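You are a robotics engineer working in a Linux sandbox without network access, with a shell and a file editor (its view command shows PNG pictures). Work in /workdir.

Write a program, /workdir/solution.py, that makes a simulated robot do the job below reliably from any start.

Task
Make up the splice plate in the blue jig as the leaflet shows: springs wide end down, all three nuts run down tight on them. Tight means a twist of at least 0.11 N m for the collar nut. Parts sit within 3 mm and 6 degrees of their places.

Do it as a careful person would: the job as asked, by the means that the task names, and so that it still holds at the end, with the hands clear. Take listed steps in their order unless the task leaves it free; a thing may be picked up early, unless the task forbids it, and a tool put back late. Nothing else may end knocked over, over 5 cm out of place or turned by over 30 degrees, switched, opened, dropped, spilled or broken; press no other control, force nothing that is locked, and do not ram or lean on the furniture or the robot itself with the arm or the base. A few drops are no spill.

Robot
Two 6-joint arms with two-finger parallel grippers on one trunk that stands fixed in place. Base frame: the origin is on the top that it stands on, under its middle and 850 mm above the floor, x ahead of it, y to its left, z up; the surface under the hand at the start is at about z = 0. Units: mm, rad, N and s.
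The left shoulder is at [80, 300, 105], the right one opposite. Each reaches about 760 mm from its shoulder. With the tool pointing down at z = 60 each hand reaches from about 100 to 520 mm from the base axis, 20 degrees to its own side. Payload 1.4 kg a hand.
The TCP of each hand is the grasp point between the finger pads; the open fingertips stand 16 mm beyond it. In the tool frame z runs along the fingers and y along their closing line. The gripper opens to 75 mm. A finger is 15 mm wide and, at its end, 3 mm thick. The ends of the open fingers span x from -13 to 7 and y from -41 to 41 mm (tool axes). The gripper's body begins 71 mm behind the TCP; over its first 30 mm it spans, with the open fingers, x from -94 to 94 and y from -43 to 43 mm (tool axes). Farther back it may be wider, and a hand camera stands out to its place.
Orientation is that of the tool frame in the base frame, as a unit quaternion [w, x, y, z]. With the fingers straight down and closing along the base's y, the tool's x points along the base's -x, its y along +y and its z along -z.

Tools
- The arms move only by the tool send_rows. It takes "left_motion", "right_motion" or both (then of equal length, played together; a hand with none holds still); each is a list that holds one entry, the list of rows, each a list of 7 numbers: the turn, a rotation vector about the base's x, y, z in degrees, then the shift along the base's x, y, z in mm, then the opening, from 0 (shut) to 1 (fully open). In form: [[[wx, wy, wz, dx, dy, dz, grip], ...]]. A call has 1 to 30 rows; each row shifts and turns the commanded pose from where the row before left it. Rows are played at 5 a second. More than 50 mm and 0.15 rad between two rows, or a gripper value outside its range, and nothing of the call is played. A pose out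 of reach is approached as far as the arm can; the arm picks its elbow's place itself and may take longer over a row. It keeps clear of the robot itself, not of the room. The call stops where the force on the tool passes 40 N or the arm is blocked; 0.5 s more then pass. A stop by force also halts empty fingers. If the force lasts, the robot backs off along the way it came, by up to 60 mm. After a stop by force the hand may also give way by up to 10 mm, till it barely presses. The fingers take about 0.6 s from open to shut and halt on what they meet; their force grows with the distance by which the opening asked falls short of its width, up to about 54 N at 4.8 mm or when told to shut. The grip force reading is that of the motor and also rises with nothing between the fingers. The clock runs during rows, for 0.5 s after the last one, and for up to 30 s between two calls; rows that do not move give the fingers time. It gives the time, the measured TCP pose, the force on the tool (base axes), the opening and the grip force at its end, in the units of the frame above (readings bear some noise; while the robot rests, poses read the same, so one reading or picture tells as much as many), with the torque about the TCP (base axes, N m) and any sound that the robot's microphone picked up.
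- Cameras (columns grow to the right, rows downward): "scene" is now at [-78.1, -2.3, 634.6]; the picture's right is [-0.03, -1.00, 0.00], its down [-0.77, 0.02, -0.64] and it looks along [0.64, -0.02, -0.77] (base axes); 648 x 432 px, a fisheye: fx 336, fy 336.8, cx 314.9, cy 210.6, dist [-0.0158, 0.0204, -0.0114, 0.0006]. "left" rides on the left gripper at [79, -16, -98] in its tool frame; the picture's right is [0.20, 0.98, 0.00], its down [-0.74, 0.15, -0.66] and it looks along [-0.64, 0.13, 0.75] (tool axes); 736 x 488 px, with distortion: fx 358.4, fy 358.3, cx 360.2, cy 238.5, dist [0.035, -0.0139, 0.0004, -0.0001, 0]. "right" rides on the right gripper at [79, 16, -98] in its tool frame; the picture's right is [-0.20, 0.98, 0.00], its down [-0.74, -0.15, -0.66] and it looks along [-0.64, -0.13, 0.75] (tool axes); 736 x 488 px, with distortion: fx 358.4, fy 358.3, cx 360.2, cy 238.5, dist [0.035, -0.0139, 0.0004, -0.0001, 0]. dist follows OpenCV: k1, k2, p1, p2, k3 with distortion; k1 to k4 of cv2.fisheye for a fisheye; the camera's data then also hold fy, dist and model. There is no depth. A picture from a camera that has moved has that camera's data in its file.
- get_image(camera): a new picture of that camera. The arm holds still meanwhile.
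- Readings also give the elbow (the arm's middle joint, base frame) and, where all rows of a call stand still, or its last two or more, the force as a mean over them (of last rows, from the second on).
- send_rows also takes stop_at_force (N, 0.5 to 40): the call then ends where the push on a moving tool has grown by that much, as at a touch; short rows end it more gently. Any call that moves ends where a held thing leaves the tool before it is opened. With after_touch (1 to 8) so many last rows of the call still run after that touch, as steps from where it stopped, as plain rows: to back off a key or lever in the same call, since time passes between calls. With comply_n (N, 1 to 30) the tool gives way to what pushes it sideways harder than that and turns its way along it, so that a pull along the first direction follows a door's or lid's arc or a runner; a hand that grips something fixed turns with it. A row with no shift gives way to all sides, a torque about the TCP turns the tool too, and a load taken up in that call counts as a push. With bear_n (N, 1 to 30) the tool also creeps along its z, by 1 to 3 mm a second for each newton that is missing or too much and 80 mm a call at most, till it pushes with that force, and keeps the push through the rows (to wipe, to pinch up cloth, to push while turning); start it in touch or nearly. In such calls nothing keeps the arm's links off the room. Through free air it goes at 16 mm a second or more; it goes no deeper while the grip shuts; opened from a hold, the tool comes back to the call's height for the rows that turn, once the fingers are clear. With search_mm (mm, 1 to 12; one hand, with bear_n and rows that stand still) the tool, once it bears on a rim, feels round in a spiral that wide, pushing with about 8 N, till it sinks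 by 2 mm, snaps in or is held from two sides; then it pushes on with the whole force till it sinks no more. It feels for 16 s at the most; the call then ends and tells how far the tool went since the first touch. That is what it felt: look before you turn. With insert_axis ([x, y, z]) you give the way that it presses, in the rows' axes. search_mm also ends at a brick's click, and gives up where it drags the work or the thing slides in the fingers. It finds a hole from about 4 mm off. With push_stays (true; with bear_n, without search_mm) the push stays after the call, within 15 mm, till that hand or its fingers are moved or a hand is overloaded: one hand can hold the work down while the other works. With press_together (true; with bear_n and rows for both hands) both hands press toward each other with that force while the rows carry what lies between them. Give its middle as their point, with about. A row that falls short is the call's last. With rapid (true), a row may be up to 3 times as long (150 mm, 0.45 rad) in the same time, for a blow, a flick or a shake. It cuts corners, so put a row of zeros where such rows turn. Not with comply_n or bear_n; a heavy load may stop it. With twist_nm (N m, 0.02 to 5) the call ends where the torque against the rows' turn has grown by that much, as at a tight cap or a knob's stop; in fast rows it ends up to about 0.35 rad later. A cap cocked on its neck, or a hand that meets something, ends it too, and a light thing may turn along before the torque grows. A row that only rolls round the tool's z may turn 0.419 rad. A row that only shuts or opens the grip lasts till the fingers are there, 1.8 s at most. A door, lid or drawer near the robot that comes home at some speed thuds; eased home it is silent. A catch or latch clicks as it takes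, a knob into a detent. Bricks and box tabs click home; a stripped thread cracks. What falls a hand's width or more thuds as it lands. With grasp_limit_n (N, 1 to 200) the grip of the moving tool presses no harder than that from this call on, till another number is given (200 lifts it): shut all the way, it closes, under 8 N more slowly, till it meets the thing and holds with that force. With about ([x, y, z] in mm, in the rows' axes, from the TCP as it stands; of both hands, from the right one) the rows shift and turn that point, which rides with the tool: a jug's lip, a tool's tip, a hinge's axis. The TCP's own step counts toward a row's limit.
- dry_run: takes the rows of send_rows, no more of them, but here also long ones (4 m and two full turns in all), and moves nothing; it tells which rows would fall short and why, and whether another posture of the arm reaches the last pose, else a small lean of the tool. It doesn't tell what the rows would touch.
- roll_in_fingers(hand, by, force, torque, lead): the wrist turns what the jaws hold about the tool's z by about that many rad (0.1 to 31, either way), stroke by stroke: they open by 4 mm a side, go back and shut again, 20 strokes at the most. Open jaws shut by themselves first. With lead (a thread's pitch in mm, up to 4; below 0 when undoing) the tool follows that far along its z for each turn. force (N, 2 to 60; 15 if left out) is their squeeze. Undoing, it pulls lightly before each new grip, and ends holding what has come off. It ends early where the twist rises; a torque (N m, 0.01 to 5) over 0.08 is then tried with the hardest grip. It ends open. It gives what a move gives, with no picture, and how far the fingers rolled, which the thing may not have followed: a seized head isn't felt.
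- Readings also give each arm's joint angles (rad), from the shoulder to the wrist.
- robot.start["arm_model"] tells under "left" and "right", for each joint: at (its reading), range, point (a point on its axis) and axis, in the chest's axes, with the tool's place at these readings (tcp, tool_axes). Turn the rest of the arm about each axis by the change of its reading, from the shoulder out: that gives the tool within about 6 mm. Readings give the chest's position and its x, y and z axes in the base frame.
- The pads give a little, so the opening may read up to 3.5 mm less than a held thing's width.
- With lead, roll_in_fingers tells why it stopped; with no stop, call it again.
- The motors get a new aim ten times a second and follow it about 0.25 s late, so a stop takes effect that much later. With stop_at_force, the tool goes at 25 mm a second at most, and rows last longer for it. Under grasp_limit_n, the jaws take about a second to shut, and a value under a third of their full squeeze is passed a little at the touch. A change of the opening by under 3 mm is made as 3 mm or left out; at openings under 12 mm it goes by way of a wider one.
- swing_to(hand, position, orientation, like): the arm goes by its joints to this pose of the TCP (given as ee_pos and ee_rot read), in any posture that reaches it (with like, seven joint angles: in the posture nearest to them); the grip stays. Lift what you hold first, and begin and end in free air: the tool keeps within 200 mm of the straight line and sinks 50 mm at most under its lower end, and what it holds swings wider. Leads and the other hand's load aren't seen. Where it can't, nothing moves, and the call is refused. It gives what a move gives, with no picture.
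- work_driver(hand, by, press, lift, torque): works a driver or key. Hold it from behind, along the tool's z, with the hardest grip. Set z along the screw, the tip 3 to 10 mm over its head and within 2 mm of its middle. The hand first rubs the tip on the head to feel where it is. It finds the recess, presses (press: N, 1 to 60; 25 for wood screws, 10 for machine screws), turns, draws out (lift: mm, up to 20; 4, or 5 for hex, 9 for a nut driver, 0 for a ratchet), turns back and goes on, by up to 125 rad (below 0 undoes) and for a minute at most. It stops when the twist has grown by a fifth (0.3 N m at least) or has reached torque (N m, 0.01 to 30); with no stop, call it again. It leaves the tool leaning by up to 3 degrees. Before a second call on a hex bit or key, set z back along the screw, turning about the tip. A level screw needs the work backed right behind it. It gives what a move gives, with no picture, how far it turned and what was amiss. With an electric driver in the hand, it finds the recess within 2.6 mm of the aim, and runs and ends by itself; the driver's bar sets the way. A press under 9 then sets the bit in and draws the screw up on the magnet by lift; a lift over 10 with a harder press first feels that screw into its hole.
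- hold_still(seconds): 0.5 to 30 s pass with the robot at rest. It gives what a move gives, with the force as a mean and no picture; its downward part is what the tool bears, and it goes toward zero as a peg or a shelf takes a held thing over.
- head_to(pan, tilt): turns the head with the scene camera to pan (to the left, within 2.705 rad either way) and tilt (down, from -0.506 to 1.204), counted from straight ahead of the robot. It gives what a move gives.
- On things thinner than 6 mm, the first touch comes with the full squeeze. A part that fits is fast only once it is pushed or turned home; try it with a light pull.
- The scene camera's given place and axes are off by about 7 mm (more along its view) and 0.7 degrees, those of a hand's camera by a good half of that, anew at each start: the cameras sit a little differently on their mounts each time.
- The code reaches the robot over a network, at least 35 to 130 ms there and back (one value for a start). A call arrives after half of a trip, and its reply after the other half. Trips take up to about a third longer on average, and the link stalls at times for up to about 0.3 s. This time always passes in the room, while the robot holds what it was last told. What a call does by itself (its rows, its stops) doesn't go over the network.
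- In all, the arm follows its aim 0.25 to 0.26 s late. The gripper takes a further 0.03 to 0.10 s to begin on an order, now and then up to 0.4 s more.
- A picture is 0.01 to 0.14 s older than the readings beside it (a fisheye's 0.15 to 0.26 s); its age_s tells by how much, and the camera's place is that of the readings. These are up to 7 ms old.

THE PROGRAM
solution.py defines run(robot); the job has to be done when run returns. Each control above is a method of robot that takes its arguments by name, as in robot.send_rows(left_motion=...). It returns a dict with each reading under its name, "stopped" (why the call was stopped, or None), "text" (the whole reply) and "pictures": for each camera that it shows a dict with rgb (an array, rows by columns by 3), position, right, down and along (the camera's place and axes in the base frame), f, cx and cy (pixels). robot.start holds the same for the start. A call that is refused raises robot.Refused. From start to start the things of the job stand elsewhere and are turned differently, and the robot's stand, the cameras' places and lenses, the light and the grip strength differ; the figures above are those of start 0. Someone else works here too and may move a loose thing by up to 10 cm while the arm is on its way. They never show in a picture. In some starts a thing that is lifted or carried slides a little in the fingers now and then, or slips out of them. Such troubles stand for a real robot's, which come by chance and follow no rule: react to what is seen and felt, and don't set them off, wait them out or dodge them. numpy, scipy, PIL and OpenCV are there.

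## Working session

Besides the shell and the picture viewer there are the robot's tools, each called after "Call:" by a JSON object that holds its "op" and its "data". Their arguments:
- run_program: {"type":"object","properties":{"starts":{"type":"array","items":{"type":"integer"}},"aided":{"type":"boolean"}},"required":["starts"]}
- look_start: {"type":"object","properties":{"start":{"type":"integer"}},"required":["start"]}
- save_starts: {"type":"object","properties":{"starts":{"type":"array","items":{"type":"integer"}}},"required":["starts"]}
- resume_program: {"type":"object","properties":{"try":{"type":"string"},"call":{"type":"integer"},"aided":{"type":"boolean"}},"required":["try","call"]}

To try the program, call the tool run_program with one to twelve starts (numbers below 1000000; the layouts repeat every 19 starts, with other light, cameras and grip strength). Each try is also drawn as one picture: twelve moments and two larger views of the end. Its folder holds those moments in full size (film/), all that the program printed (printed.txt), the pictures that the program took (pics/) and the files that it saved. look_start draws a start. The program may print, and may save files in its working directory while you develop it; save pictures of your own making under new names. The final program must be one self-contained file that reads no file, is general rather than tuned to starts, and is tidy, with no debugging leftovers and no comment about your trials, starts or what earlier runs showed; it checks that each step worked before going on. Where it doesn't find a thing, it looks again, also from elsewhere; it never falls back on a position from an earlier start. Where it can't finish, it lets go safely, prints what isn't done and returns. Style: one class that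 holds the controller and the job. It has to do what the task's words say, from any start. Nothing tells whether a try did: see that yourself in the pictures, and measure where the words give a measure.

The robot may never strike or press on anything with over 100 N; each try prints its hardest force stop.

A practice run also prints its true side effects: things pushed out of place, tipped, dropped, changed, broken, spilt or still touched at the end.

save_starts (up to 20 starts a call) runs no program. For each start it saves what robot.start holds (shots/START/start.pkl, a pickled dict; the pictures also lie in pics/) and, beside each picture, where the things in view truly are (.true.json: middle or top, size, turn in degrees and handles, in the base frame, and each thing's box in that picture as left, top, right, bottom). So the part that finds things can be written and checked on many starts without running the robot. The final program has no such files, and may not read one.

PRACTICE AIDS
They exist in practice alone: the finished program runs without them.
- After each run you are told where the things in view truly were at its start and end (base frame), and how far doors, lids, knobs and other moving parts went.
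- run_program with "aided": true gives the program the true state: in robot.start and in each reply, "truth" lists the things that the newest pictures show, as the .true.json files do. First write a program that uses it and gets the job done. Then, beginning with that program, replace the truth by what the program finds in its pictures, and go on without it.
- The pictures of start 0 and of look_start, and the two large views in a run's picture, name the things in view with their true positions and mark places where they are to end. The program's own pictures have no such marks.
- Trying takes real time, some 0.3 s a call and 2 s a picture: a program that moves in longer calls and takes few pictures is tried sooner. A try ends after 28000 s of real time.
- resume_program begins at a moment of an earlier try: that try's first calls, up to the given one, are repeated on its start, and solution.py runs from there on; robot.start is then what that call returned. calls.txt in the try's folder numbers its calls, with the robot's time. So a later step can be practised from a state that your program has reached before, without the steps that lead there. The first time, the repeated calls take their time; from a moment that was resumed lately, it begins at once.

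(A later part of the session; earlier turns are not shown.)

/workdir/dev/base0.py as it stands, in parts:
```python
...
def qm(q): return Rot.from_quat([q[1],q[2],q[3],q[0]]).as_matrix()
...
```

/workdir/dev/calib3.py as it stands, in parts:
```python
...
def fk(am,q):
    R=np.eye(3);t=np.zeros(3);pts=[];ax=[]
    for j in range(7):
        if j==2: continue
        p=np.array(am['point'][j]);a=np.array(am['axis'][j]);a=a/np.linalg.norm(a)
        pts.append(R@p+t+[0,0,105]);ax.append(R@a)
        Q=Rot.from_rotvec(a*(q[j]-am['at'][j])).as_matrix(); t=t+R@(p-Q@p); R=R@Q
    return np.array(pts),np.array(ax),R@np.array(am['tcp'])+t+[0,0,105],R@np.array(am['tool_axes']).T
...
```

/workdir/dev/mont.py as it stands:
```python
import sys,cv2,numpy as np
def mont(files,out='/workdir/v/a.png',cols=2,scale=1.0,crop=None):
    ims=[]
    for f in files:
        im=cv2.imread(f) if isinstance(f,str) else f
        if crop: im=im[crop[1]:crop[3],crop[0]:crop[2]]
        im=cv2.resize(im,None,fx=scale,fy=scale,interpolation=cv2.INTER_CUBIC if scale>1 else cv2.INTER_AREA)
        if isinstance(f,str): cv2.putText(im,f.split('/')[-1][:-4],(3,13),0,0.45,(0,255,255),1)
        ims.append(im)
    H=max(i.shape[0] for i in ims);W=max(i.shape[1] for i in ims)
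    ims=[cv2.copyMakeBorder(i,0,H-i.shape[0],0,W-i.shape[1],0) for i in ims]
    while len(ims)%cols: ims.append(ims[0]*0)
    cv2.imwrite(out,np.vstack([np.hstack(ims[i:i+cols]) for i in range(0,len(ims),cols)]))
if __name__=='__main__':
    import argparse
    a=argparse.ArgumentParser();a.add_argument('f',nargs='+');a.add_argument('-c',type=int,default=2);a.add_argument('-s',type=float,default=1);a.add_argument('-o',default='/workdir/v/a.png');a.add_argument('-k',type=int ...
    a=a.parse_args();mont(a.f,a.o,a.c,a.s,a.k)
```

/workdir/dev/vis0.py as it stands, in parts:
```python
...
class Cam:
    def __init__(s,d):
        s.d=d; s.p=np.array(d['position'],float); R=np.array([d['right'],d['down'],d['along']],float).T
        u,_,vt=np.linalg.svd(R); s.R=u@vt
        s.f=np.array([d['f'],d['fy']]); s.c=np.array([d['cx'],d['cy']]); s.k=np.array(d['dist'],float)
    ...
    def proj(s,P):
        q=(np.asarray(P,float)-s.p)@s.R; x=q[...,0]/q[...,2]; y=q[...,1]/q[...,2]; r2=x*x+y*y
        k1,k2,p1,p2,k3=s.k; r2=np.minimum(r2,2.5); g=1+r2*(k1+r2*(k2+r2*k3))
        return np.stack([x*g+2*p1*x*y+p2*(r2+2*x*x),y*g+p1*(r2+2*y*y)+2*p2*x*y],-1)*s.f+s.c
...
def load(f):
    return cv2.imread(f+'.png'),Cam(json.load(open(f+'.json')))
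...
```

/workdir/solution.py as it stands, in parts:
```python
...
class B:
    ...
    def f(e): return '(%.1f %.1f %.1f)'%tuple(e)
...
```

```bash
cd /workdir
cat > dev/fing.py <<'EOF'
from vis0 import *
import pickle
from base0 import qm
from mont import mont
def toolcam(s,h):
    st=pickle.load(open(f'shots/{s}/start.pkl','rb')); p=st['pictures'][h]; c=Cam(p); R=qm(st[h+'_ee_rot']); t=np.array(st[h+'_ee_pos'])
    c.p=(c.p-t)@R; c.R=R.T@c.R
    return p['rgb'][...,::-1].copy(),c,st[h+'_width']
def plane(im,c,kind,k=5):
    if kind==0:
        Z,Y=np.meshgrid(np.arange(25,-75,-1/k),np.arange(-75,75,1/k),indexing='ij'); P=np.stack([Y*0+7,Y,Z],-1)
    else:
        Z,X=np.meshgrid(np.arange(25,-75,-1/k),np.arange(-60,15,1/k),indexing='ij'); P=np.stack([X,X*0+37.5*kind,Z],-1)
    uv=c.proj(P).astype(np.float32); return cv2.remap(im,uv[...,0],uv[...,1],cv2.INTER_CUBIC)
if __name__=='__main__':
    for s in (0,1,2,3):
        for h in('left','right'):
            im,c,w=toolcam(s,h); print(s,h,c.p.round(1),c.R[:,2].round(3),c.f,c.c,c.k,w)
    o=[]
    for h in('left','right'):
        im,c,w=toolcam(0,h); r=np.hstack([plane(im,c,k) for k in(0,-1,1)]); r=(255*(r/255.)**.6).astype(np.uint8)
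        for z in range(20,-75,-10):
            for y in range(-70,75,10): cv2.circle(r,((y+75)*5,(25-z)*5),1+2*(y==0 and z==0),(0,255,255),-1)
            for x in range(-50,15,10):
                for b in(750,1125): cv2.circle(r,(b+(x+60)*5,(25-z)*5),1+2*(x==0 and z==0),(0,255,255),-1)
        o.append(r)
    mont(o,cols=1)
EOF
python3 dev/fing.py
```

```text
0 left [ 78.8 -15.2 -98. ] [-0.644  0.133  0.753] [358.4 358.3] [360.2 238.5] [ 0.035  -0.0139  0.0004 -0.0001  0.    ] 75.0
0 right [ 79.9  16.  -97.9] [-0.641 -0.132  0.756] [358.4 358.3] [360.2 238.5] [ 0.035  -0.0139  0.0004 -0.0001  0.    ] 75.0
1 left [ 78.7 -15.3 -98.1] [-0.642  0.134  0.755] [358.4 358.3] [360.2 238.5] [ 0.035  -0.0139  0.0004 -0.0001  0.    ] 75.0
1 right [ 79.8  15.6 -97.5] [-0.644 -0.134  0.753] [358.4 358.3] [360.2 238.5] [ 0.035  -0.0139  0.0004 -0.0001  0.    ] 75.0
2 left [ 79.3 -16.1 -97.7] [-0.643  0.134  0.754] [358.4 358.3] [360.2 238.5] [ 0.035  -0.0139  0.0004 -0.0001  0.    ] 75.1
2 right [ 78.3  15.3 -97.8] [-0.642 -0.133  0.755] [358.4 358.3] [360.2 238.5] [ 0.035  -0.0139  0.0004 -0.0001  0.    ] 75.1
3 left [ 77.8 -16.3 -97.8] [-0.644  0.132  0.753] [358.4 358.3] [360.2 238.5] [ 0.035  -0.0139  0.0004 -0.0001  0.    ] 74.9
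3 right [ 78.7  17.1 -97.9] [-0.644 -0.134  0.754] [358.4 358.3] [360.2 238.5] [ 0.035  -0.0139  0.0004 -0.0001  0.    ] 74.9
```

View /workdir/v/a.png

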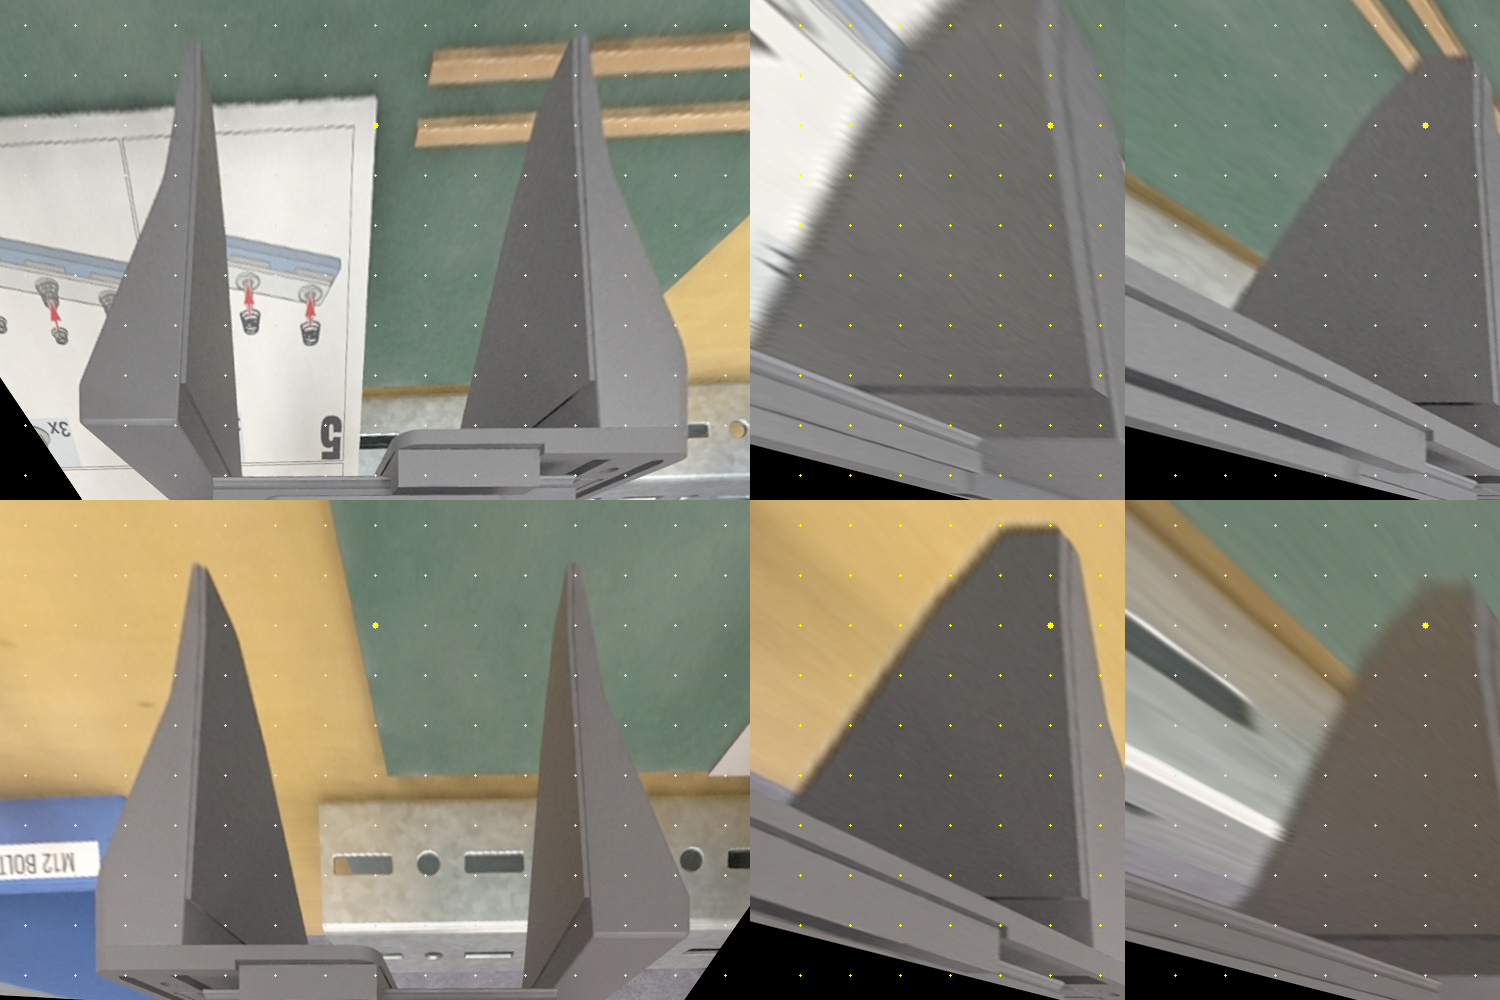

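```bash
mkdir -p /workdir/src && cd /workdir && cat > src/10_geometry.py <<'EOF'
"""Make up the splice plate in the blue jig: bolts, plate, washers, springs, nuts.

Everything is planned in the jig's frame: the origin lies on the bench under the middle pocket,
x points to the leaflet, y along the jig and z up. Lengths are in mm, angles in degrees unless
they are joint angles, and poses are 4 x 4 matrices. The arms' readings are several mm and degrees
off, so a joint-space correction is learned from the hand cameras' views of the jig and the board,
and every part is measured by fitting its outline to a close picture before it is gripped or set in.
"""
from types import SimpleNamespace

import cv2
import numpy as np
from scipy.spatial.transform import Rotation

EX, EY, EZ = np.eye(3)


# ------------------------------------------------------------------------------------- geometry

def turn(axis, degrees):
    """The rotation matrix for a turn about a unit axis."""
    return Rotation.from_rotvec(np.multiply(axis, degrees), degrees=True).as_matrix()


def pose_of(position=(0, 0, 0), rotation=np.eye(3)):
    pose = np.eye(4)
    pose[:3, :3], pose[:3, 3] = rotation, position
    return pose


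def inverse(pose):
    return pose_of(-pose[:3, 3] @ pose[:3, :3], pose[:3, :3].T)


def apply(pose, points):
    return np.asarray(points, float) @ pose[:3, :3].T + pose[:3, 3]


def shifted(pose, shift):
    return pose_of(pose[:3, 3] + shift, pose[:3, :3])


def nudged(pose, step):
    """The pose after a step: a shift and a rotation vector about the pose's own origin."""
    return pose_of(pose[:3, 3] + step[:3], turn(step[3:], 1) @ pose[:3, :3])


def step_between(start, end):
    rotation = Rotation.from_matrix(end[:3, :3] @ start[:3, :3].T)
    return np.r_[end[:3, 3] - start[:3, 3], rotation.as_rotvec(degrees=True)]


def unit(vectors):
    return vectors / np.maximum(np.linalg.norm(vectors, axis=-1, keepdims=True), 1e-9)


def lean_of(pose):
    """How far the pose's z axis is from straight up."""
    return np.degrees(np.arccos(np.clip(pose[2, 2], -1, 1)))


def bearing(vector):
    return np.degrees(np.arctan2(vector[1], vector[0]))


def wrapped(degrees, period=360):
    return (degrees + period / 2) % period - period / 2


def gap(first, second):
    """The level distance between two poses."""
    return np.linalg.norm(first[:2, 3] - second[:2, 3])


EOF
cat > src/30_vision.py <<'EOF'
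# --------------------------------------------------------------------------------------- vision

def make_view(picture, pose):
    """A picture with its camera's pose and the maps that outlines are matched against."""
    rgb = np.asarray(picture['rgb'], np.float32)
    log = np.log(cv2.GaussianBlur(rgb, (0, 0), 0.7) + 25)
    gx, gy = cv2.Sobel(log, -1, 1, 0, scale=1 / 8), cv2.Sobel(log, -1, 0, 1, scale=1 / 8)
    energy = (gx * gx + gy * gy).sum(2)
    floor = max(0.02, 3 * np.sqrt(np.median(energy)))
    grain = np.dstack([(gx * gx - gy * gy).sum(2), 2 * (gx * gy).sum(2)])
    return SimpleNamespace(
        pose=pose, log=log, floor=floor, grain=grain / (energy + floor ** 2)[..., None],
        focal=np.array([picture['f'], picture.get('fy', picture['f'])]),
        centre=np.array([picture['cx'], picture['cy']]),
        dist=np.array(picture.get('dist', np.zeros(5)), float),
        fisheye=picture.get('model') == 'fisheye', clear=np.ones(log.shape[:2], np.uint8))


def camera_pose(picture):
    axes = np.array([picture['right'], picture['down'], picture['along']], float).T
    return pose_of(picture['position'], Rotation.from_matrix(axes).as_matrix())


def project(view, points):
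    """The pixels of points; those far outside the field of view land outside the picture."""
    local = apply(inverse(view.pose), points)
    x, y = (local[..., i] / np.maximum(local[..., 2], 1.0) for i in (0, 1))
    r2 = x * x + y * y
    if view.fisheye:
        radius = np.sqrt(r2) + 1e-9
        angle = np.arctan(radius)
        gain = angle * np.polyval(np.r_[view.dist[3::-1], 1], angle ** 2) / radius
        return np.stack([x * gain, y * gain], -1) * view.focal + view.centre
    k1, k2, p1, p2, k3 = view.dist
    x, y, r2 = np.clip(x, -5, 5), np.clip(y, -5, 5), np.minimum(r2, 2.5)
    gain = 1 + r2 * (k1 + r2 * (k2 + r2 * k3))
    return np.stack([x * gain + 2 * p1 * x * y + p2 * (r2 + 2 * x * x),
                     y * gain + p1 * (r2 + 2 * y * y) + 2 * p2 * x * y], -1) * view.focal + view.centre


def back_project(view, pixel, height):
    """The point at this height that a hand camera sees at a pixel."""
    matrix = np.array([[view.focal[0], 0, view.centre[0]], [0, view.focal[1], view.centre[1]], EZ])
    ideal = cv2.undistortPoints(np.array([[pixel]], float), matrix, view.dist).ravel()
    ray = view.pose[:3, :3] @ np.r_[ideal, 1]
    return view.pose[:3, 3] + ray * (height - view.pose[2, 3]) / min(ray[2], -1e-3)


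def sample(image, pixels):
    """The image's values at a two-dimensional array of pixels; zero outside the image."""
    return cv2.remap(image, pixels.astype(np.float32), None, cv2.INTER_LINEAR)


def in_sight(view, pixels):
    column, row = np.round(pixels).astype(int).T
    height, width = view.clear.shape
    inside = (column > 3) & (column < width - 4) & (row > 3) & (row < height - 4)
    inside[inside] = view.clear[row[inside], column[inside]] > 0
    return inside


def blueness(view):
    return np.clip((view.log[..., 2] - np.maximum(view.log[..., 0], view.log[..., 1]) - 0.08) / 0.25, 0, 1)


def greenness(view):
    red, green, blue = np.moveaxis(view.log, -1, 0)
    return np.clip(np.minimum(green - red - 0.05, green - blue + 0.03) / 0.12, 0, 1)


def trace(view, edges):
    """The edge points in sight, with their pixels and the edges' normals in the picture."""
    pixels = project(view, edges[:, :3])
    seen = in_sight(view, pixels)
    edges, pixels = edges[seen], pixels[seen]
    along = unit(project(view, edges[:, :3] + 0.5 * edges[:, 3:6]) - pixels)
    return edges, pixels, np.c_[-along[:, 1], along[:, 0]]


def grain_match(grain, pixels, normals):
    """For each row of pixels, how well the picture's edges run across the normals (-1 to 1)."""
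    values = sample(grain, pixels)
    return values[..., 0] * (normals[:, 0] ** 2 - normals[:, 1] ** 2) + values[..., 1] * 2 * normals.prod(1)


def support(view, edges):
    """The mean match of the edges in sight with the picture, and the share that is in sight."""
    shown, pixels, normals = trace(view, edges)
    if len(shown) < 8:
        return 0.0, 0.0
    return grain_match(view.grain, pixels[None], normals).mean(), len(shown) / len(edges)


def find_edges(view, edges, reach, shade=None):
    """Seeks the picture's edge across each edge point, within reach pixels.

    With a shade map the edge must be a step of that map, down toward the right of its direction.
    Returns the points, the distances to the edges found and their gradients by the points' places.
    """
    edges, pixels, normals = trace(view, edges)
    if len(edges) == 0:
        return np.zeros((0, 3)), np.zeros(0), np.zeros((0, 3))
    points = edges[:, :3]
    gradient = np.stack([((project(view, points + 0.2 * axis) - pixels) * normals).sum(1) / 0.2
                         for axis in np.eye(3)], -1)
    offsets = np.arange(-reach - 1.0, reach + 1.1, 0.5 if reach < 6 else 1.0)
    across = pixels[:, None] + offsets[:, None] * normals[:, None]
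    image = view.log if shade is None else shade[..., None]

    def slope(shift):
        place = across + (shift[:, None] * normals)[:, None]
        ahead, aside = normals[:, None], normals[:, None, ::-1] * [1.1, -1.1]
        rise = sum(sample(image, place + k * aside + 0.8 * ahead) - sample(image, place + k * aside - 0.8 * ahead)
                   for k in (-1, 0, 1)) / 4.8
        return rise if shade is not None else np.linalg.norm(rise, axis=2)

    half_width = edges[:, 6] * np.linalg.norm(gradient, axis=1)
    if shade is not None:
        outward = np.sign((np.cross(edges[:, 3:6], EZ) * gradient).sum(1))
        strength, least = -outward[:, None] * slope(half_width), 0.08
    elif half_width.any():
        strength, least = np.sqrt(slope(half_width) * slope(-half_width)), view.floor
    else:
        strength, least = slope(half_width), view.floor
    before, peak, after = strength[:, :-2], strength[:, 1:-1], strength[:, 2:]
    merit = (np.minimum(peak, 3 * least) * ((peak > before) & (peak >= after) & (peak > least))
             * np.exp(-0.5 * (offsets[1:-1] / (0.7 * reach)) ** 2))
    rows = np.flatnonzero(merit.max(1) > 0)
    best = merit[rows].argmax(1)
    a, b, c = before[rows, best], peak[rows, best], after[rows, best]
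    distance = offsets[best + 1] + 0.5 * (offsets[1] - offsets[0]) * (a - c) / (a - 2 * b + c)
    return points[rows], distance, gradient[rows]


def solve_step(found, origin, stiffness, offset, scale):
    """The robust step about origin that brings points onto their edges, and its information.

    The prior has this stiffness (inverse covariance) and lies at minus offset.
    """
    points, distance, gradient = (np.concatenate(column) for column in zip(*found))
    jacobian = np.c_[gradient, np.radians(np.cross(points - origin, gradient))]
    step = np.zeros(6)
    for _ in range(5):
        weight = EDGE_WEIGHT / max(scale, 1) ** 2 / (1 + ((distance - jacobian @ step) / scale) ** 2) ** 2
        information = jacobian.T * weight @ jacobian
        step = np.linalg.solve(information + stiffness, jacobian.T * weight @ distance - stiffness @ offset)
    return step, information


def fit_pose(views, edges_of, pose, prior, stiffness, reaches=(4, 3, 2, 2)):
    """Refines a pose so that edges_of(view, pose) lies on the pictures' edges."""
    for reach in reaches:
        found = [find_edges(view, edges_of(view, pose), reach) for view in views]
        step, _ = solve_step(found, pose[:3, 3], stiffness, step_between(prior, pose), reach / 2.5)
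        pose = nudged(pose, step)
    return pose


def spread(*sigmas, axes=np.eye(3)):
    """The stiffness of a prior with these standard deviations of shift and turn along the axes."""
    frame = np.kron(np.eye(2), axes)
    return frame @ np.diag(1 / np.square(sigmas)) @ frame.T


def best_shifts(view, edges, shifts, grain, count=1):
    """The shifts of a set of edges that match the picture best, each with its match."""
    shown, pixels, normals = trace(view, edges)
    if len(shown) < max(8, 0.3 * len(edges)):
        return []
    middle = shown[:, :3].mean(0)
    flow = np.stack([project(view, shown[:, :3] + axis) - pixels for axis in np.eye(3)])
    far = project(view, middle + shifts) - project(view, middle)
    near = shifts @ (project(view, middle + np.eye(3)) - project(view, middle))
    moved = pixels + np.tensordot(shifts, flow, 1) + (far - near)[:, None]
    match = grain_match(grain, moved, normals).mean(1)
    best = []
    for _ in range(count):
        index = match.argmax()
        best.append((match[index], shifts[index]))
        match[np.linalg.norm(shifts - shifts[index], axis=1) < 3] = -1
    return best


def shift_grid(radius, step, axes=(EX, EY)):
    line = np.arange(-radius, radius + 1e-6, step) if radius else np.zeros(1)
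    grid = np.stack(np.meshgrid(*[line] * len(axes)), -1).reshape(-1, len(axes))
    return grid[np.linalg.norm(grid, axis=1) <= radius + step / 2] @ np.array(axes)


EOF
cat > src/20_shapes.py <<'EOF'
# --------------------------------------------------------------------------------------- shapes
# An edge list has a row for each point: place, direction and, for a wire, its radius.

EDGE_WEIGHT = 0.5


def polyline(corners, spacing, closed=False, wire=0.0):
    corners = np.array(corners, float)
    rows = []
    for start, end in zip(corners, np.roll(corners, -1, 0) if closed else corners[1:]):
        count = max(1, round(np.linalg.norm(end - start) / spacing))
        along = (np.arange(count)[:, None] + 0.5) / count
        rows.append(np.c_[start + along * (end - start), np.tile(np.r_[unit(end - start), wire], (count, 1))])
    return np.vstack(rows)


def rectangle(x, y, half_x, half_y, z, spacing):
    """A level rectangle, anticlockwise seen from above."""
    return polyline([(x + i * half_x, y + j * half_y, z) for i, j in ((-1, -1), (1, -1), (1, 1), (-1, 1))],
                    spacing, closed=True)


def circle(radius, z, count):
    angle = np.arange(count) * 2 * np.pi / count
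    cos, sin, zero = np.cos(angle), np.sin(angle), np.zeros(count)
    return np.c_[radius * cos, radius * sin, zero + z, -sin, cos, zero, zero]


def placed(pose, edges):
    return np.c_[apply(pose, edges[:, :3]), edges[:, 3:6] @ pose[:3, :3].T, edges[:, 6]]


def unhidden(edges, eye, solid, depth):
    """The edges whose line of sight to the eye does not pass through a solid."""
    distances = np.geomspace(0.8, depth, 26)
    path = edges[:, None, :3] + distances[:, None] * unit(eye - edges[:, :3])[:, None]
    return edges[~solid(*np.moveaxis(path, -1, 0)).any(1)]


EOF
cat > dev/lib.py <<'EOF'
import glob,pickle,json,sys,os
sys.path.insert(0,'/workdir/dev')
from mont import mont
for _f in sorted(glob.glob('/workdir/src/*.py')): exec(compile(open(_f).read(),_f,'exec'))
def qm(q): return Rotation.from_quat([q[1],q[2],q[3],q[0]]).as_matrix()
def loadpic(f):
    d=json.load(open(f+'.json')); d['rgb']=cv2.imread(f+'.png')[...,::-1]; return d
def frames(run):
    L=pickle.load(open(run+'/log.pkl','rb')); fs=sorted(glob.glob(run+'/pics/*.png'),key=lambda f:int(os.path.basename(f).split('_')[0])); fs=[f[:-4] for f in fs if '/000_' not in f]
    j=0;out=[];last=None
    for n,t,k,e,dt in L:
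        if n=='get_image': out.append((fs[j],k['camera'],last,t)); j+=1
        elif 'left_ee_pos' in e: last=e
    return out
def overlay(view,edges,k=3,box=None,color=(0,0,255),pad=15,size=None):
    im=np.clip(np.exp(view.log)-25,0,255); im=(255*(im/255)**.75).astype(np.uint8)[...,::-1]
    uv=project(view,edges[:,:3]) if len(edges) else np.zeros((0,2))
    if box is None:
        c=(uv.min(0)+uv.max(0))/2; r=(uv.max(0)-uv.min(0)).max()/2+pad; box=[*(c-r),*(c+r)]
    if size: k=size/(box[2]-box[0])
    M=np.array([[k,0,-box[0]*k],[0,k,-box[1]*k]],float)
    o=cv2.warpAffine(np.ascontiguousarray(im),M,(int(round((box[2]-box[0])*k)),int(round((box[3]-box[1])*k))),flags=cv2.INTER_CUBIC)
    for p in uv:
        if abs(p).max()<2000: cv2.circle(o,tuple(((p-box[:2])*k*16).astype(int)),14,color,-1,cv2.LINE_AA,4)
    return o
EOF
cat > dev/fing2.py <<'EOF'
from lib import *
# finger model fit
ZS=np.array([15,0,-11,-30,-48.])
def model(g,w):
    o=[]
    for s in(-1,1):
        h=w/2; inner=lambda z:h+g[0]+g[1]*(16-z)/68
        o.append(polyline([(7,s*(h+g[2+i]),z) for i,z in enumerate(ZS)],2.5))
        o.append(polyline([(g[7]+.5,s*inner(16),g[10]),(5,s*inner(16),g[10])],1.5))
        o.append(polyline([(g[7],s*inner(16),g[10]),(g[8],s*inner(0),0),(g[9],s*inner(-25),-25)],2.5)[:18] if w>40 else np.zeros((0,7)))
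        o.append(polyline([(7,s*inner(14),14),(7,s*inner(-50),-50)],3))
    return o
def flat(g,w,n=None):
    o=model(g,w); return o
g=np.array([0,1.5,2.8,5.5,7.5,15,22,-6,-20,-38,16.])
D=[]
def add(p,e,h,key):
    T=pose_of(e[h+'_ee_pos'],qm(e[h+'_ee_rot'])); C=inverse(T)@camera_pose(p); v=make_view(p,C); D.append((key,v,e[h+'_width'],C.copy()))
for s in range(20):
    st=pickle.load(open(f'shots/{s}/start.pkl','rb'))
    for h in('left','right'): add(st['pictures'][h],st,h,(s,h))
def E(g,w): return np.vstack(model(g,w))
res=[]
for key,v,w,C in D:
    grain=cv2.GaussianBlur(v.grain,(0,0),1.2); best=None
    for d in(-8,-4,0,4,8):
        b=best_shifts(v,placed(pose_of(C[:3,2]*d),E(g,w)),shift_grid(9,.5,(C[:3,0],C[:3,1])),grain)[0]
        if best is None or b[0]>best[0]: best=(b[0],b[1]+C[:3,2]*d)
    res.append(pose_of(best[1]))
S=spread(5,5,5,.5,.5,.5)
for it in range(6):
    H=np.eye(len(g))*.01;b=np.zeros(len(g));sc=[]
    for i,(key,v,w,C) in enumerate(D):
        res[i]=fit_pose([v],lambda v,p:placed(p,E(g,w)),res[i],np.eye(4),S,(4,3) if it<2 else (2,2)); e0=E(g,w); e=placed(res[i],e0); sc.append(support(v,e)[0])
        P,d,G=find_edges(v,e,4 if it<3 else 2); idx=[np.argmin(np.abs(e[:,:3]-p).sum(1)) for p in P]; sw=1/(1+(d/1.5)**2)
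        def dd(k):
            e1=E(g+np.eye(len(g))[k]*1e-4,w); return ((e1-e0)[idx,:3]*G).sum(1)/1e-4 if len(e1)==len(e0) else d*0
        Bm=np.array([dd(k) for k in range(len(g))]).T*sw[:,None]; A=np.c_[G,np.radians(np.cross(P,G))]*sw[:,None]
        Bm=np.vstack([Bm,np.zeros((6,len(g)))]);A=np.vstack([A,np.sqrt(S)*1.4]);d=np.r_[d*sw,-np.sqrt(S)@step_between(np.eye(4),res[i])*1.4]
        Bm=Bm-A@np.linalg.lstsq(A,Bm,rcond=None)[0];H+=Bm.T@Bm;b+=Bm.T@d
    H[10,10]+=1e6; H[0,0]+=1e6
    g=g+np.linalg.solve(H,b); X=np.array([step_between(np.eye(4),r) for r in res]); print(g.round(2),np.round([np.mean(sc),np.min(sc)],2))
for k in(0,1): print(X[k::2].mean(0).round(2),X[k::2].std(0).round(2))
mont([overlay(D[i][1],placed(res[i],E(g,75)),2.2,[40,140,700,400]) for i in(0,5,)],cols=1)
EOF
time python3 dev/fing2.py
python3 - <<'EOF'
import sys; sys.path.insert(0,'/workdir/dev')
from lib import *
for fn,h,e,t in frames('/workdir/runs/004_start0')[:12:2]:
    T=pose_of(e[h+'_ee_pos'],qm(e[h+'_ee_rot'])); C=inverse(T)@camera_pose(loadpic(fn)); print(C[:3,3].round(1),C[:3,2].round(3))
EOF
```

```text
[  0.     3.05   3.49   6.1    8.22  16.22  23.66  -3.81 -20.32 -40.75
  16.  ] [0.76 0.4 ]
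[  0.     3.64   3.74   6.29   8.49  16.55  24.04  -3.3  -20.55 -41.88
  16.  ] [0.84 0.49]
[  0.     3.85   3.85   6.39   8.63  16.69  24.18  -3.13 -20.59 -42.24
  16.  ] [0.86 0.5 ]
[  0.     3.91   3.88   6.42   8.67  16.74  24.22  -3.08 -20.59 -42.31
  16.  ] [0.86 0.5 ]
[  0.     3.92   3.89   6.43   8.68  16.75  24.23  -3.06 -20.58 -42.32
  16.  ] [0.86 0.49]
[  0.     3.92   3.89   6.43   8.68  16.75  24.23  -3.06 -20.58 -42.33
  16.  ] [0.86 0.49]
[-1.15 -0.73 -1.15  0.09  0.03 -0.09] [2.52 2.54 3.24 0.24 0.14 0.18]
[-1.25  0.74 -2.22 -0.09 -0.13  0.1 ] [3.57 2.74 3.64 0.32 0.19 0.26]
[ 78.7 -15.5 -97.4] [-0.644  0.133  0.753]
[ 78.6 -15.6 -97.9] [-0.643  0.134  0.754]
[ 78.4 -15.8 -97.9] [-0.643  0.134  0.754]
[ 79.4 -15.6 -97.9] [-0.643  0.131  0.755]
[ 79.  -15.8 -97.9] [-0.642  0.133  0.755]
[ 77.8 -15.6 -97.9] [-0.643  0.133  0.754]
real	0m7.180s
user	0m6.175s
sys	0m0.859s
```

View /workdir/v/a.png

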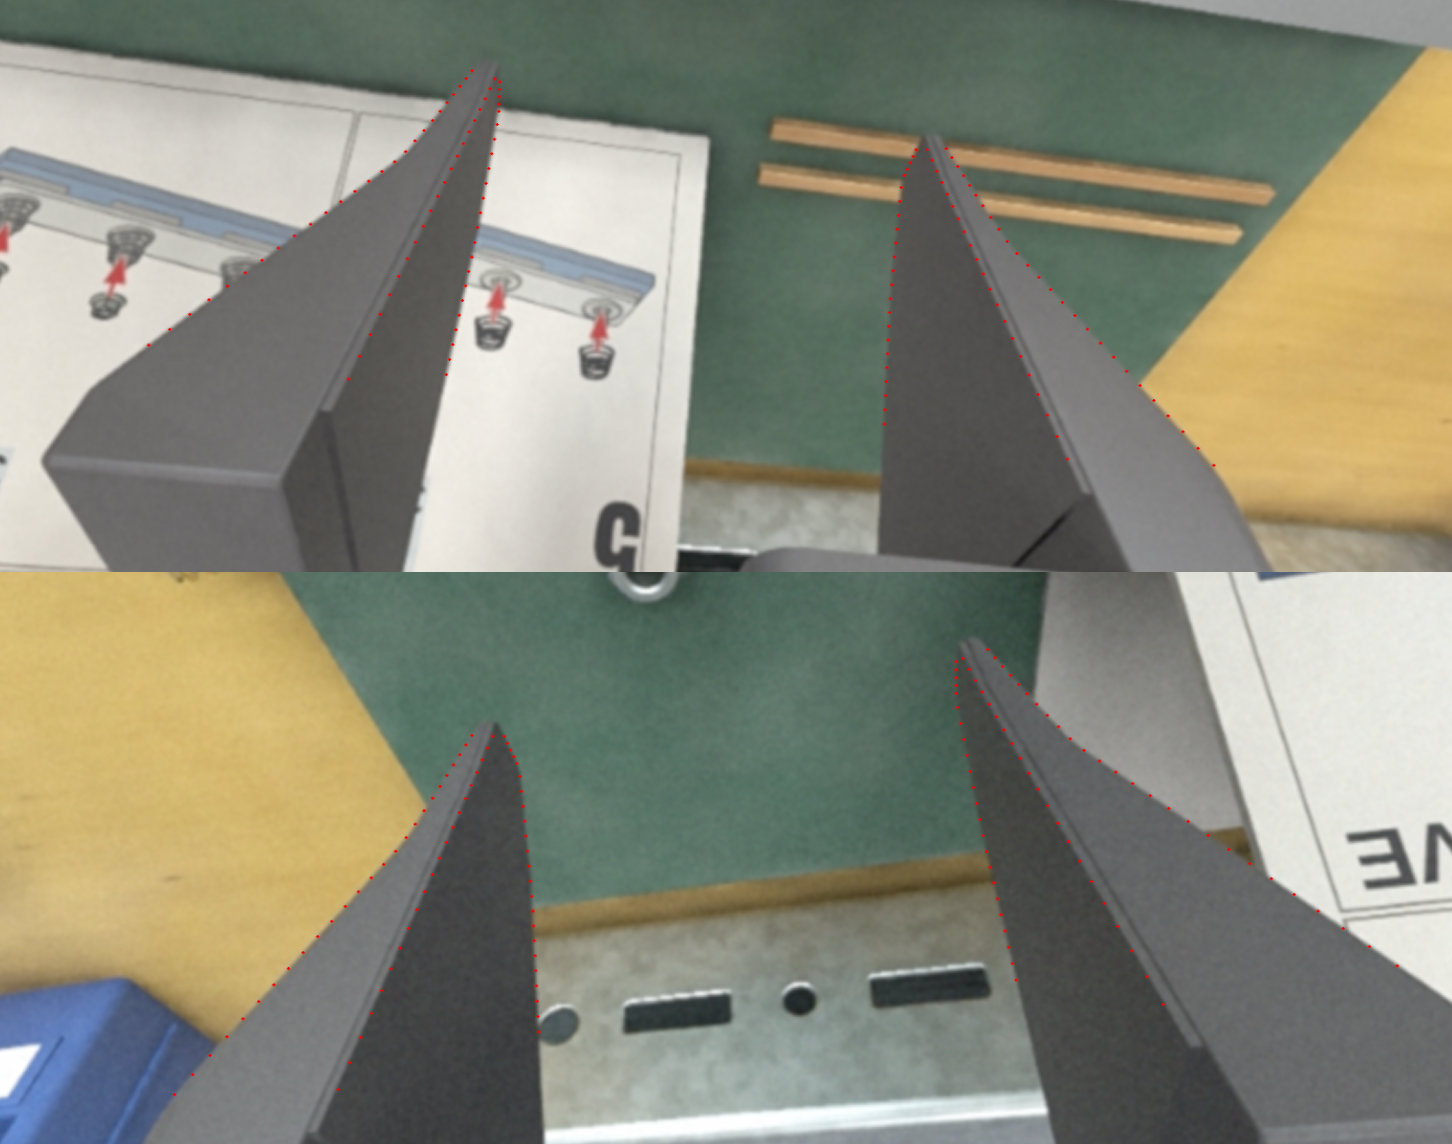

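```bash
cd /workdir && cat > dev/fing3.py <<'EOF'
from lib import *
import calib3
ZS=np.array([15,0,-11,-30,-48.])
def E(g,w):
    o=[]
    for s in(-1,1):
        h=w/2; inner=lambda z:h+g[0]+g[1]*(16-z)/68
        def pl(c,n):
            c=np.array(c,float); a=(np.arange(n)[:,None]+.5)/n
            return np.vstack([np.c_[p+a*(q-p),np.tile(np.r_[unit(q-p),0],(n,1))] for p,q in zip(c,c[1:])])
        o.append(pl([(7,s*(h+g[2+i]),z) for i,z in enumerate(ZS)],6))
        o.append(pl([(7,s*inner(14),14),(7,s*inner(-50),-50)],20))
        if w>60:
            o.append(pl([(g[7]+.5,s*inner(16),16),(5,s*inner(16),16)],5))
            o.append(pl([(g[7],s*inner(16),16),(g[8],s*inner(0),0),(g[9],s*inner(-25),-25)],9))
        o.append(pl([(7,s*(inner(16)+.6),g[10]),(7,s*(h+g[2]-.6),g[10])],2))
    return np.vstack(o)
g=np.array([0,3.92,3.89,6.43,8.68,16.75,24.23,-3.06,-20.58,-42.33,15.5])
NOM={'left':[],'right':[]};err=[]
for s in(0,7,8,19):
    st=pickle.load(open(f'shots/{s}/start.pkl','rb'))
    for fn,h,e,t in frames(f'runs/004_start{s}'):
        if h=='scene':continue
        T=pose_of(e[h+'_ee_pos'],qm(e[h+'_ee_rot'])); Cw=camera_pose(loadpic(fn)); NOM[h].append(inverse(T)@Cw)
        _,_,t,R=calib3.fk(st['arm_model'][h],e[h+'_joint angles']); err.append(np.r_[T[:3,3]-t,Cw[:3,3]-t-R@[79,-16 if h=='left' else 16,-98]])
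print('std ee-fk, cam-fk',np.std(err,0).round(2))
for h in NOM:
    M=np.mean(NOM[h],0); NOM[h]=pose_of(M[:3,3],Rotation.from_matrix(M[:3,:3]).as_matrix()); print(NOM[h].round(4))
D=[]
for s in(0,7,8,19):
    F=[f for f in frames(f'runs/004_start{s}') if f[1]=='left']
    D.append([(make_view(loadpic(f[0]),NOM['left']),f[2]['left_width']) for f in (F[0],F[17],F[19],F[-2],F[-1])])
F=[f for f in frames('runs/003_start0') if f[1]=='right'];D.append([(make_view(loadpic(f[0]),NOM['right']),f[2]['right_width']) for f in F[1:]])
S=spread(5,5,5,.3,.3,.3);res=[]
for d in D:
    v,w=d[0];C=v.pose;grain=cv2.GaussianBlur(v.grain,(0,0),1.2); best=None
    for dd in(-8,-4,0,4,8):
        b=best_shifts(v,placed(pose_of(C[:3,2]*dd),E(g,w)),shift_grid(9,.5,(C[:3,0],C[:3,1])),grain)[0]
        if best is None or b[0]>best[0]: best=(b[0],b[1]+C[:3,2]*dd)
    res.append(pose_of(best[1]))
    for v,w in d: v.w=w
for it in range(8):
    H=np.eye(len(g))*.01;b=np.zeros(len(g));sc=[]
    for i,dd in enumerate(D):
        vs=[v for v,w in dd]; res[i]=fit_pose(vs,lambda v,p:placed(p,E(g,v.w)),res[i],np.eye(4),S,(4,3) if it<3 else (2,2))
        As=[np.sqrt(S)*1.4];Bs=[np.zeros((6,len(g)))];ds=[-np.sqrt(S)@step_between(np.eye(4),res[i])*1.4]
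        for v in vs:
            e0=E(g,v.w); e=placed(res[i],e0); sc.append(support(v,e)[0])
            P,d,G=find_edges(v,e,4 if it<4 else 2); idx=[np.argmin(np.abs(e[:,:3]-p).sum(1)) for p in P]; sw=1/(1+(d/1.5)**2)
            Bs.append(np.array([((E(g+np.eye(len(g))[k]*1e-4,v.w)-e0)[idx,:3]*G).sum(1)/1e-4 for k in range(len(g))]).T*sw[:,None]); As.append(np.c_[G,np.radians(np.cross(P,G))]*sw[:,None]); ds.append(d*sw)
        A,Bm,d=np.vstack(As),np.vstack(Bs),np.concatenate(ds)
        Bm=Bm-A@np.linalg.lstsq(A,Bm,rcond=None)[0];H+=Bm.T@Bm;b+=Bm.T@d
    H[10,10]+=1e6
    g=g+np.linalg.solve(H,b)
print(g.round(2),np.round(sc,2)); print(np.array([step_between(np.eye(4),r) for r in res]).round(2))
mont([overlay(D[0][i][0],placed(res[0],E(g,D[0][i][1])),4,[300,160,460,300]) for i in(3,4,)],cols=2)
EOF
time python3 dev/fing3.py
```

```text
std ee-fk, cam-fk [0.25 0.23 0.26 0.77 0.7  0.26]
[[ 2.02500e-01 -7.38900e-01 -6.42600e-01  7.87258e+01]
 [ 9.79300e-01  1.52700e-01  1.33100e-01 -1.60730e+01]
 [-2.00000e-04 -6.56300e-01  7.54500e-01 -9.78572e+01]
 [ 0.00000e+00  0.00000e+00  0.00000e+00  1.00000e+00]]
[[-2.03300e-01 -7.38500e-01 -6.42800e-01  7.88734e+01]
 [ 9.79100e-01 -1.53200e-01 -1.33600e-01  1.63481e+01]
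 [ 2.00000e-04 -6.56600e-01  7.54200e-01 -9.75841e+01]
 [ 0.00000e+00  0.00000e+00  0.00000e+00  1.00000e+00]]
[ -0.44   3.88   3.3    5.94   8.09  16.11  23.53  -3.04 -20.27 -42.09
  15.5 ] [0.78 0.77 0.83 0.11 0.72 0.79 0.78 0.85 0.14 0.71 0.8  0.82 0.87 0.09
 0.68 0.81 0.82 0.88 0.09 0.71 0.75 0.7  0.83 0.16]
[[-0.96  1.6   1.89  0.34  0.22 -0.39]
 [-3.26 -3.77  1.58 -0.02  0.18 -0.07]
 [-4.14 -2.63  0.54 -0.2   0.05  0.06]
 [ 3.45  2.74 -0.19  0.08 -0.13 -0.  ]
 [-4.25  1.84 -0.22  0.22 -0.02 -0.1 ]]
real	0m6.810s
user	0m5.889s
sys	0m0.616s
```

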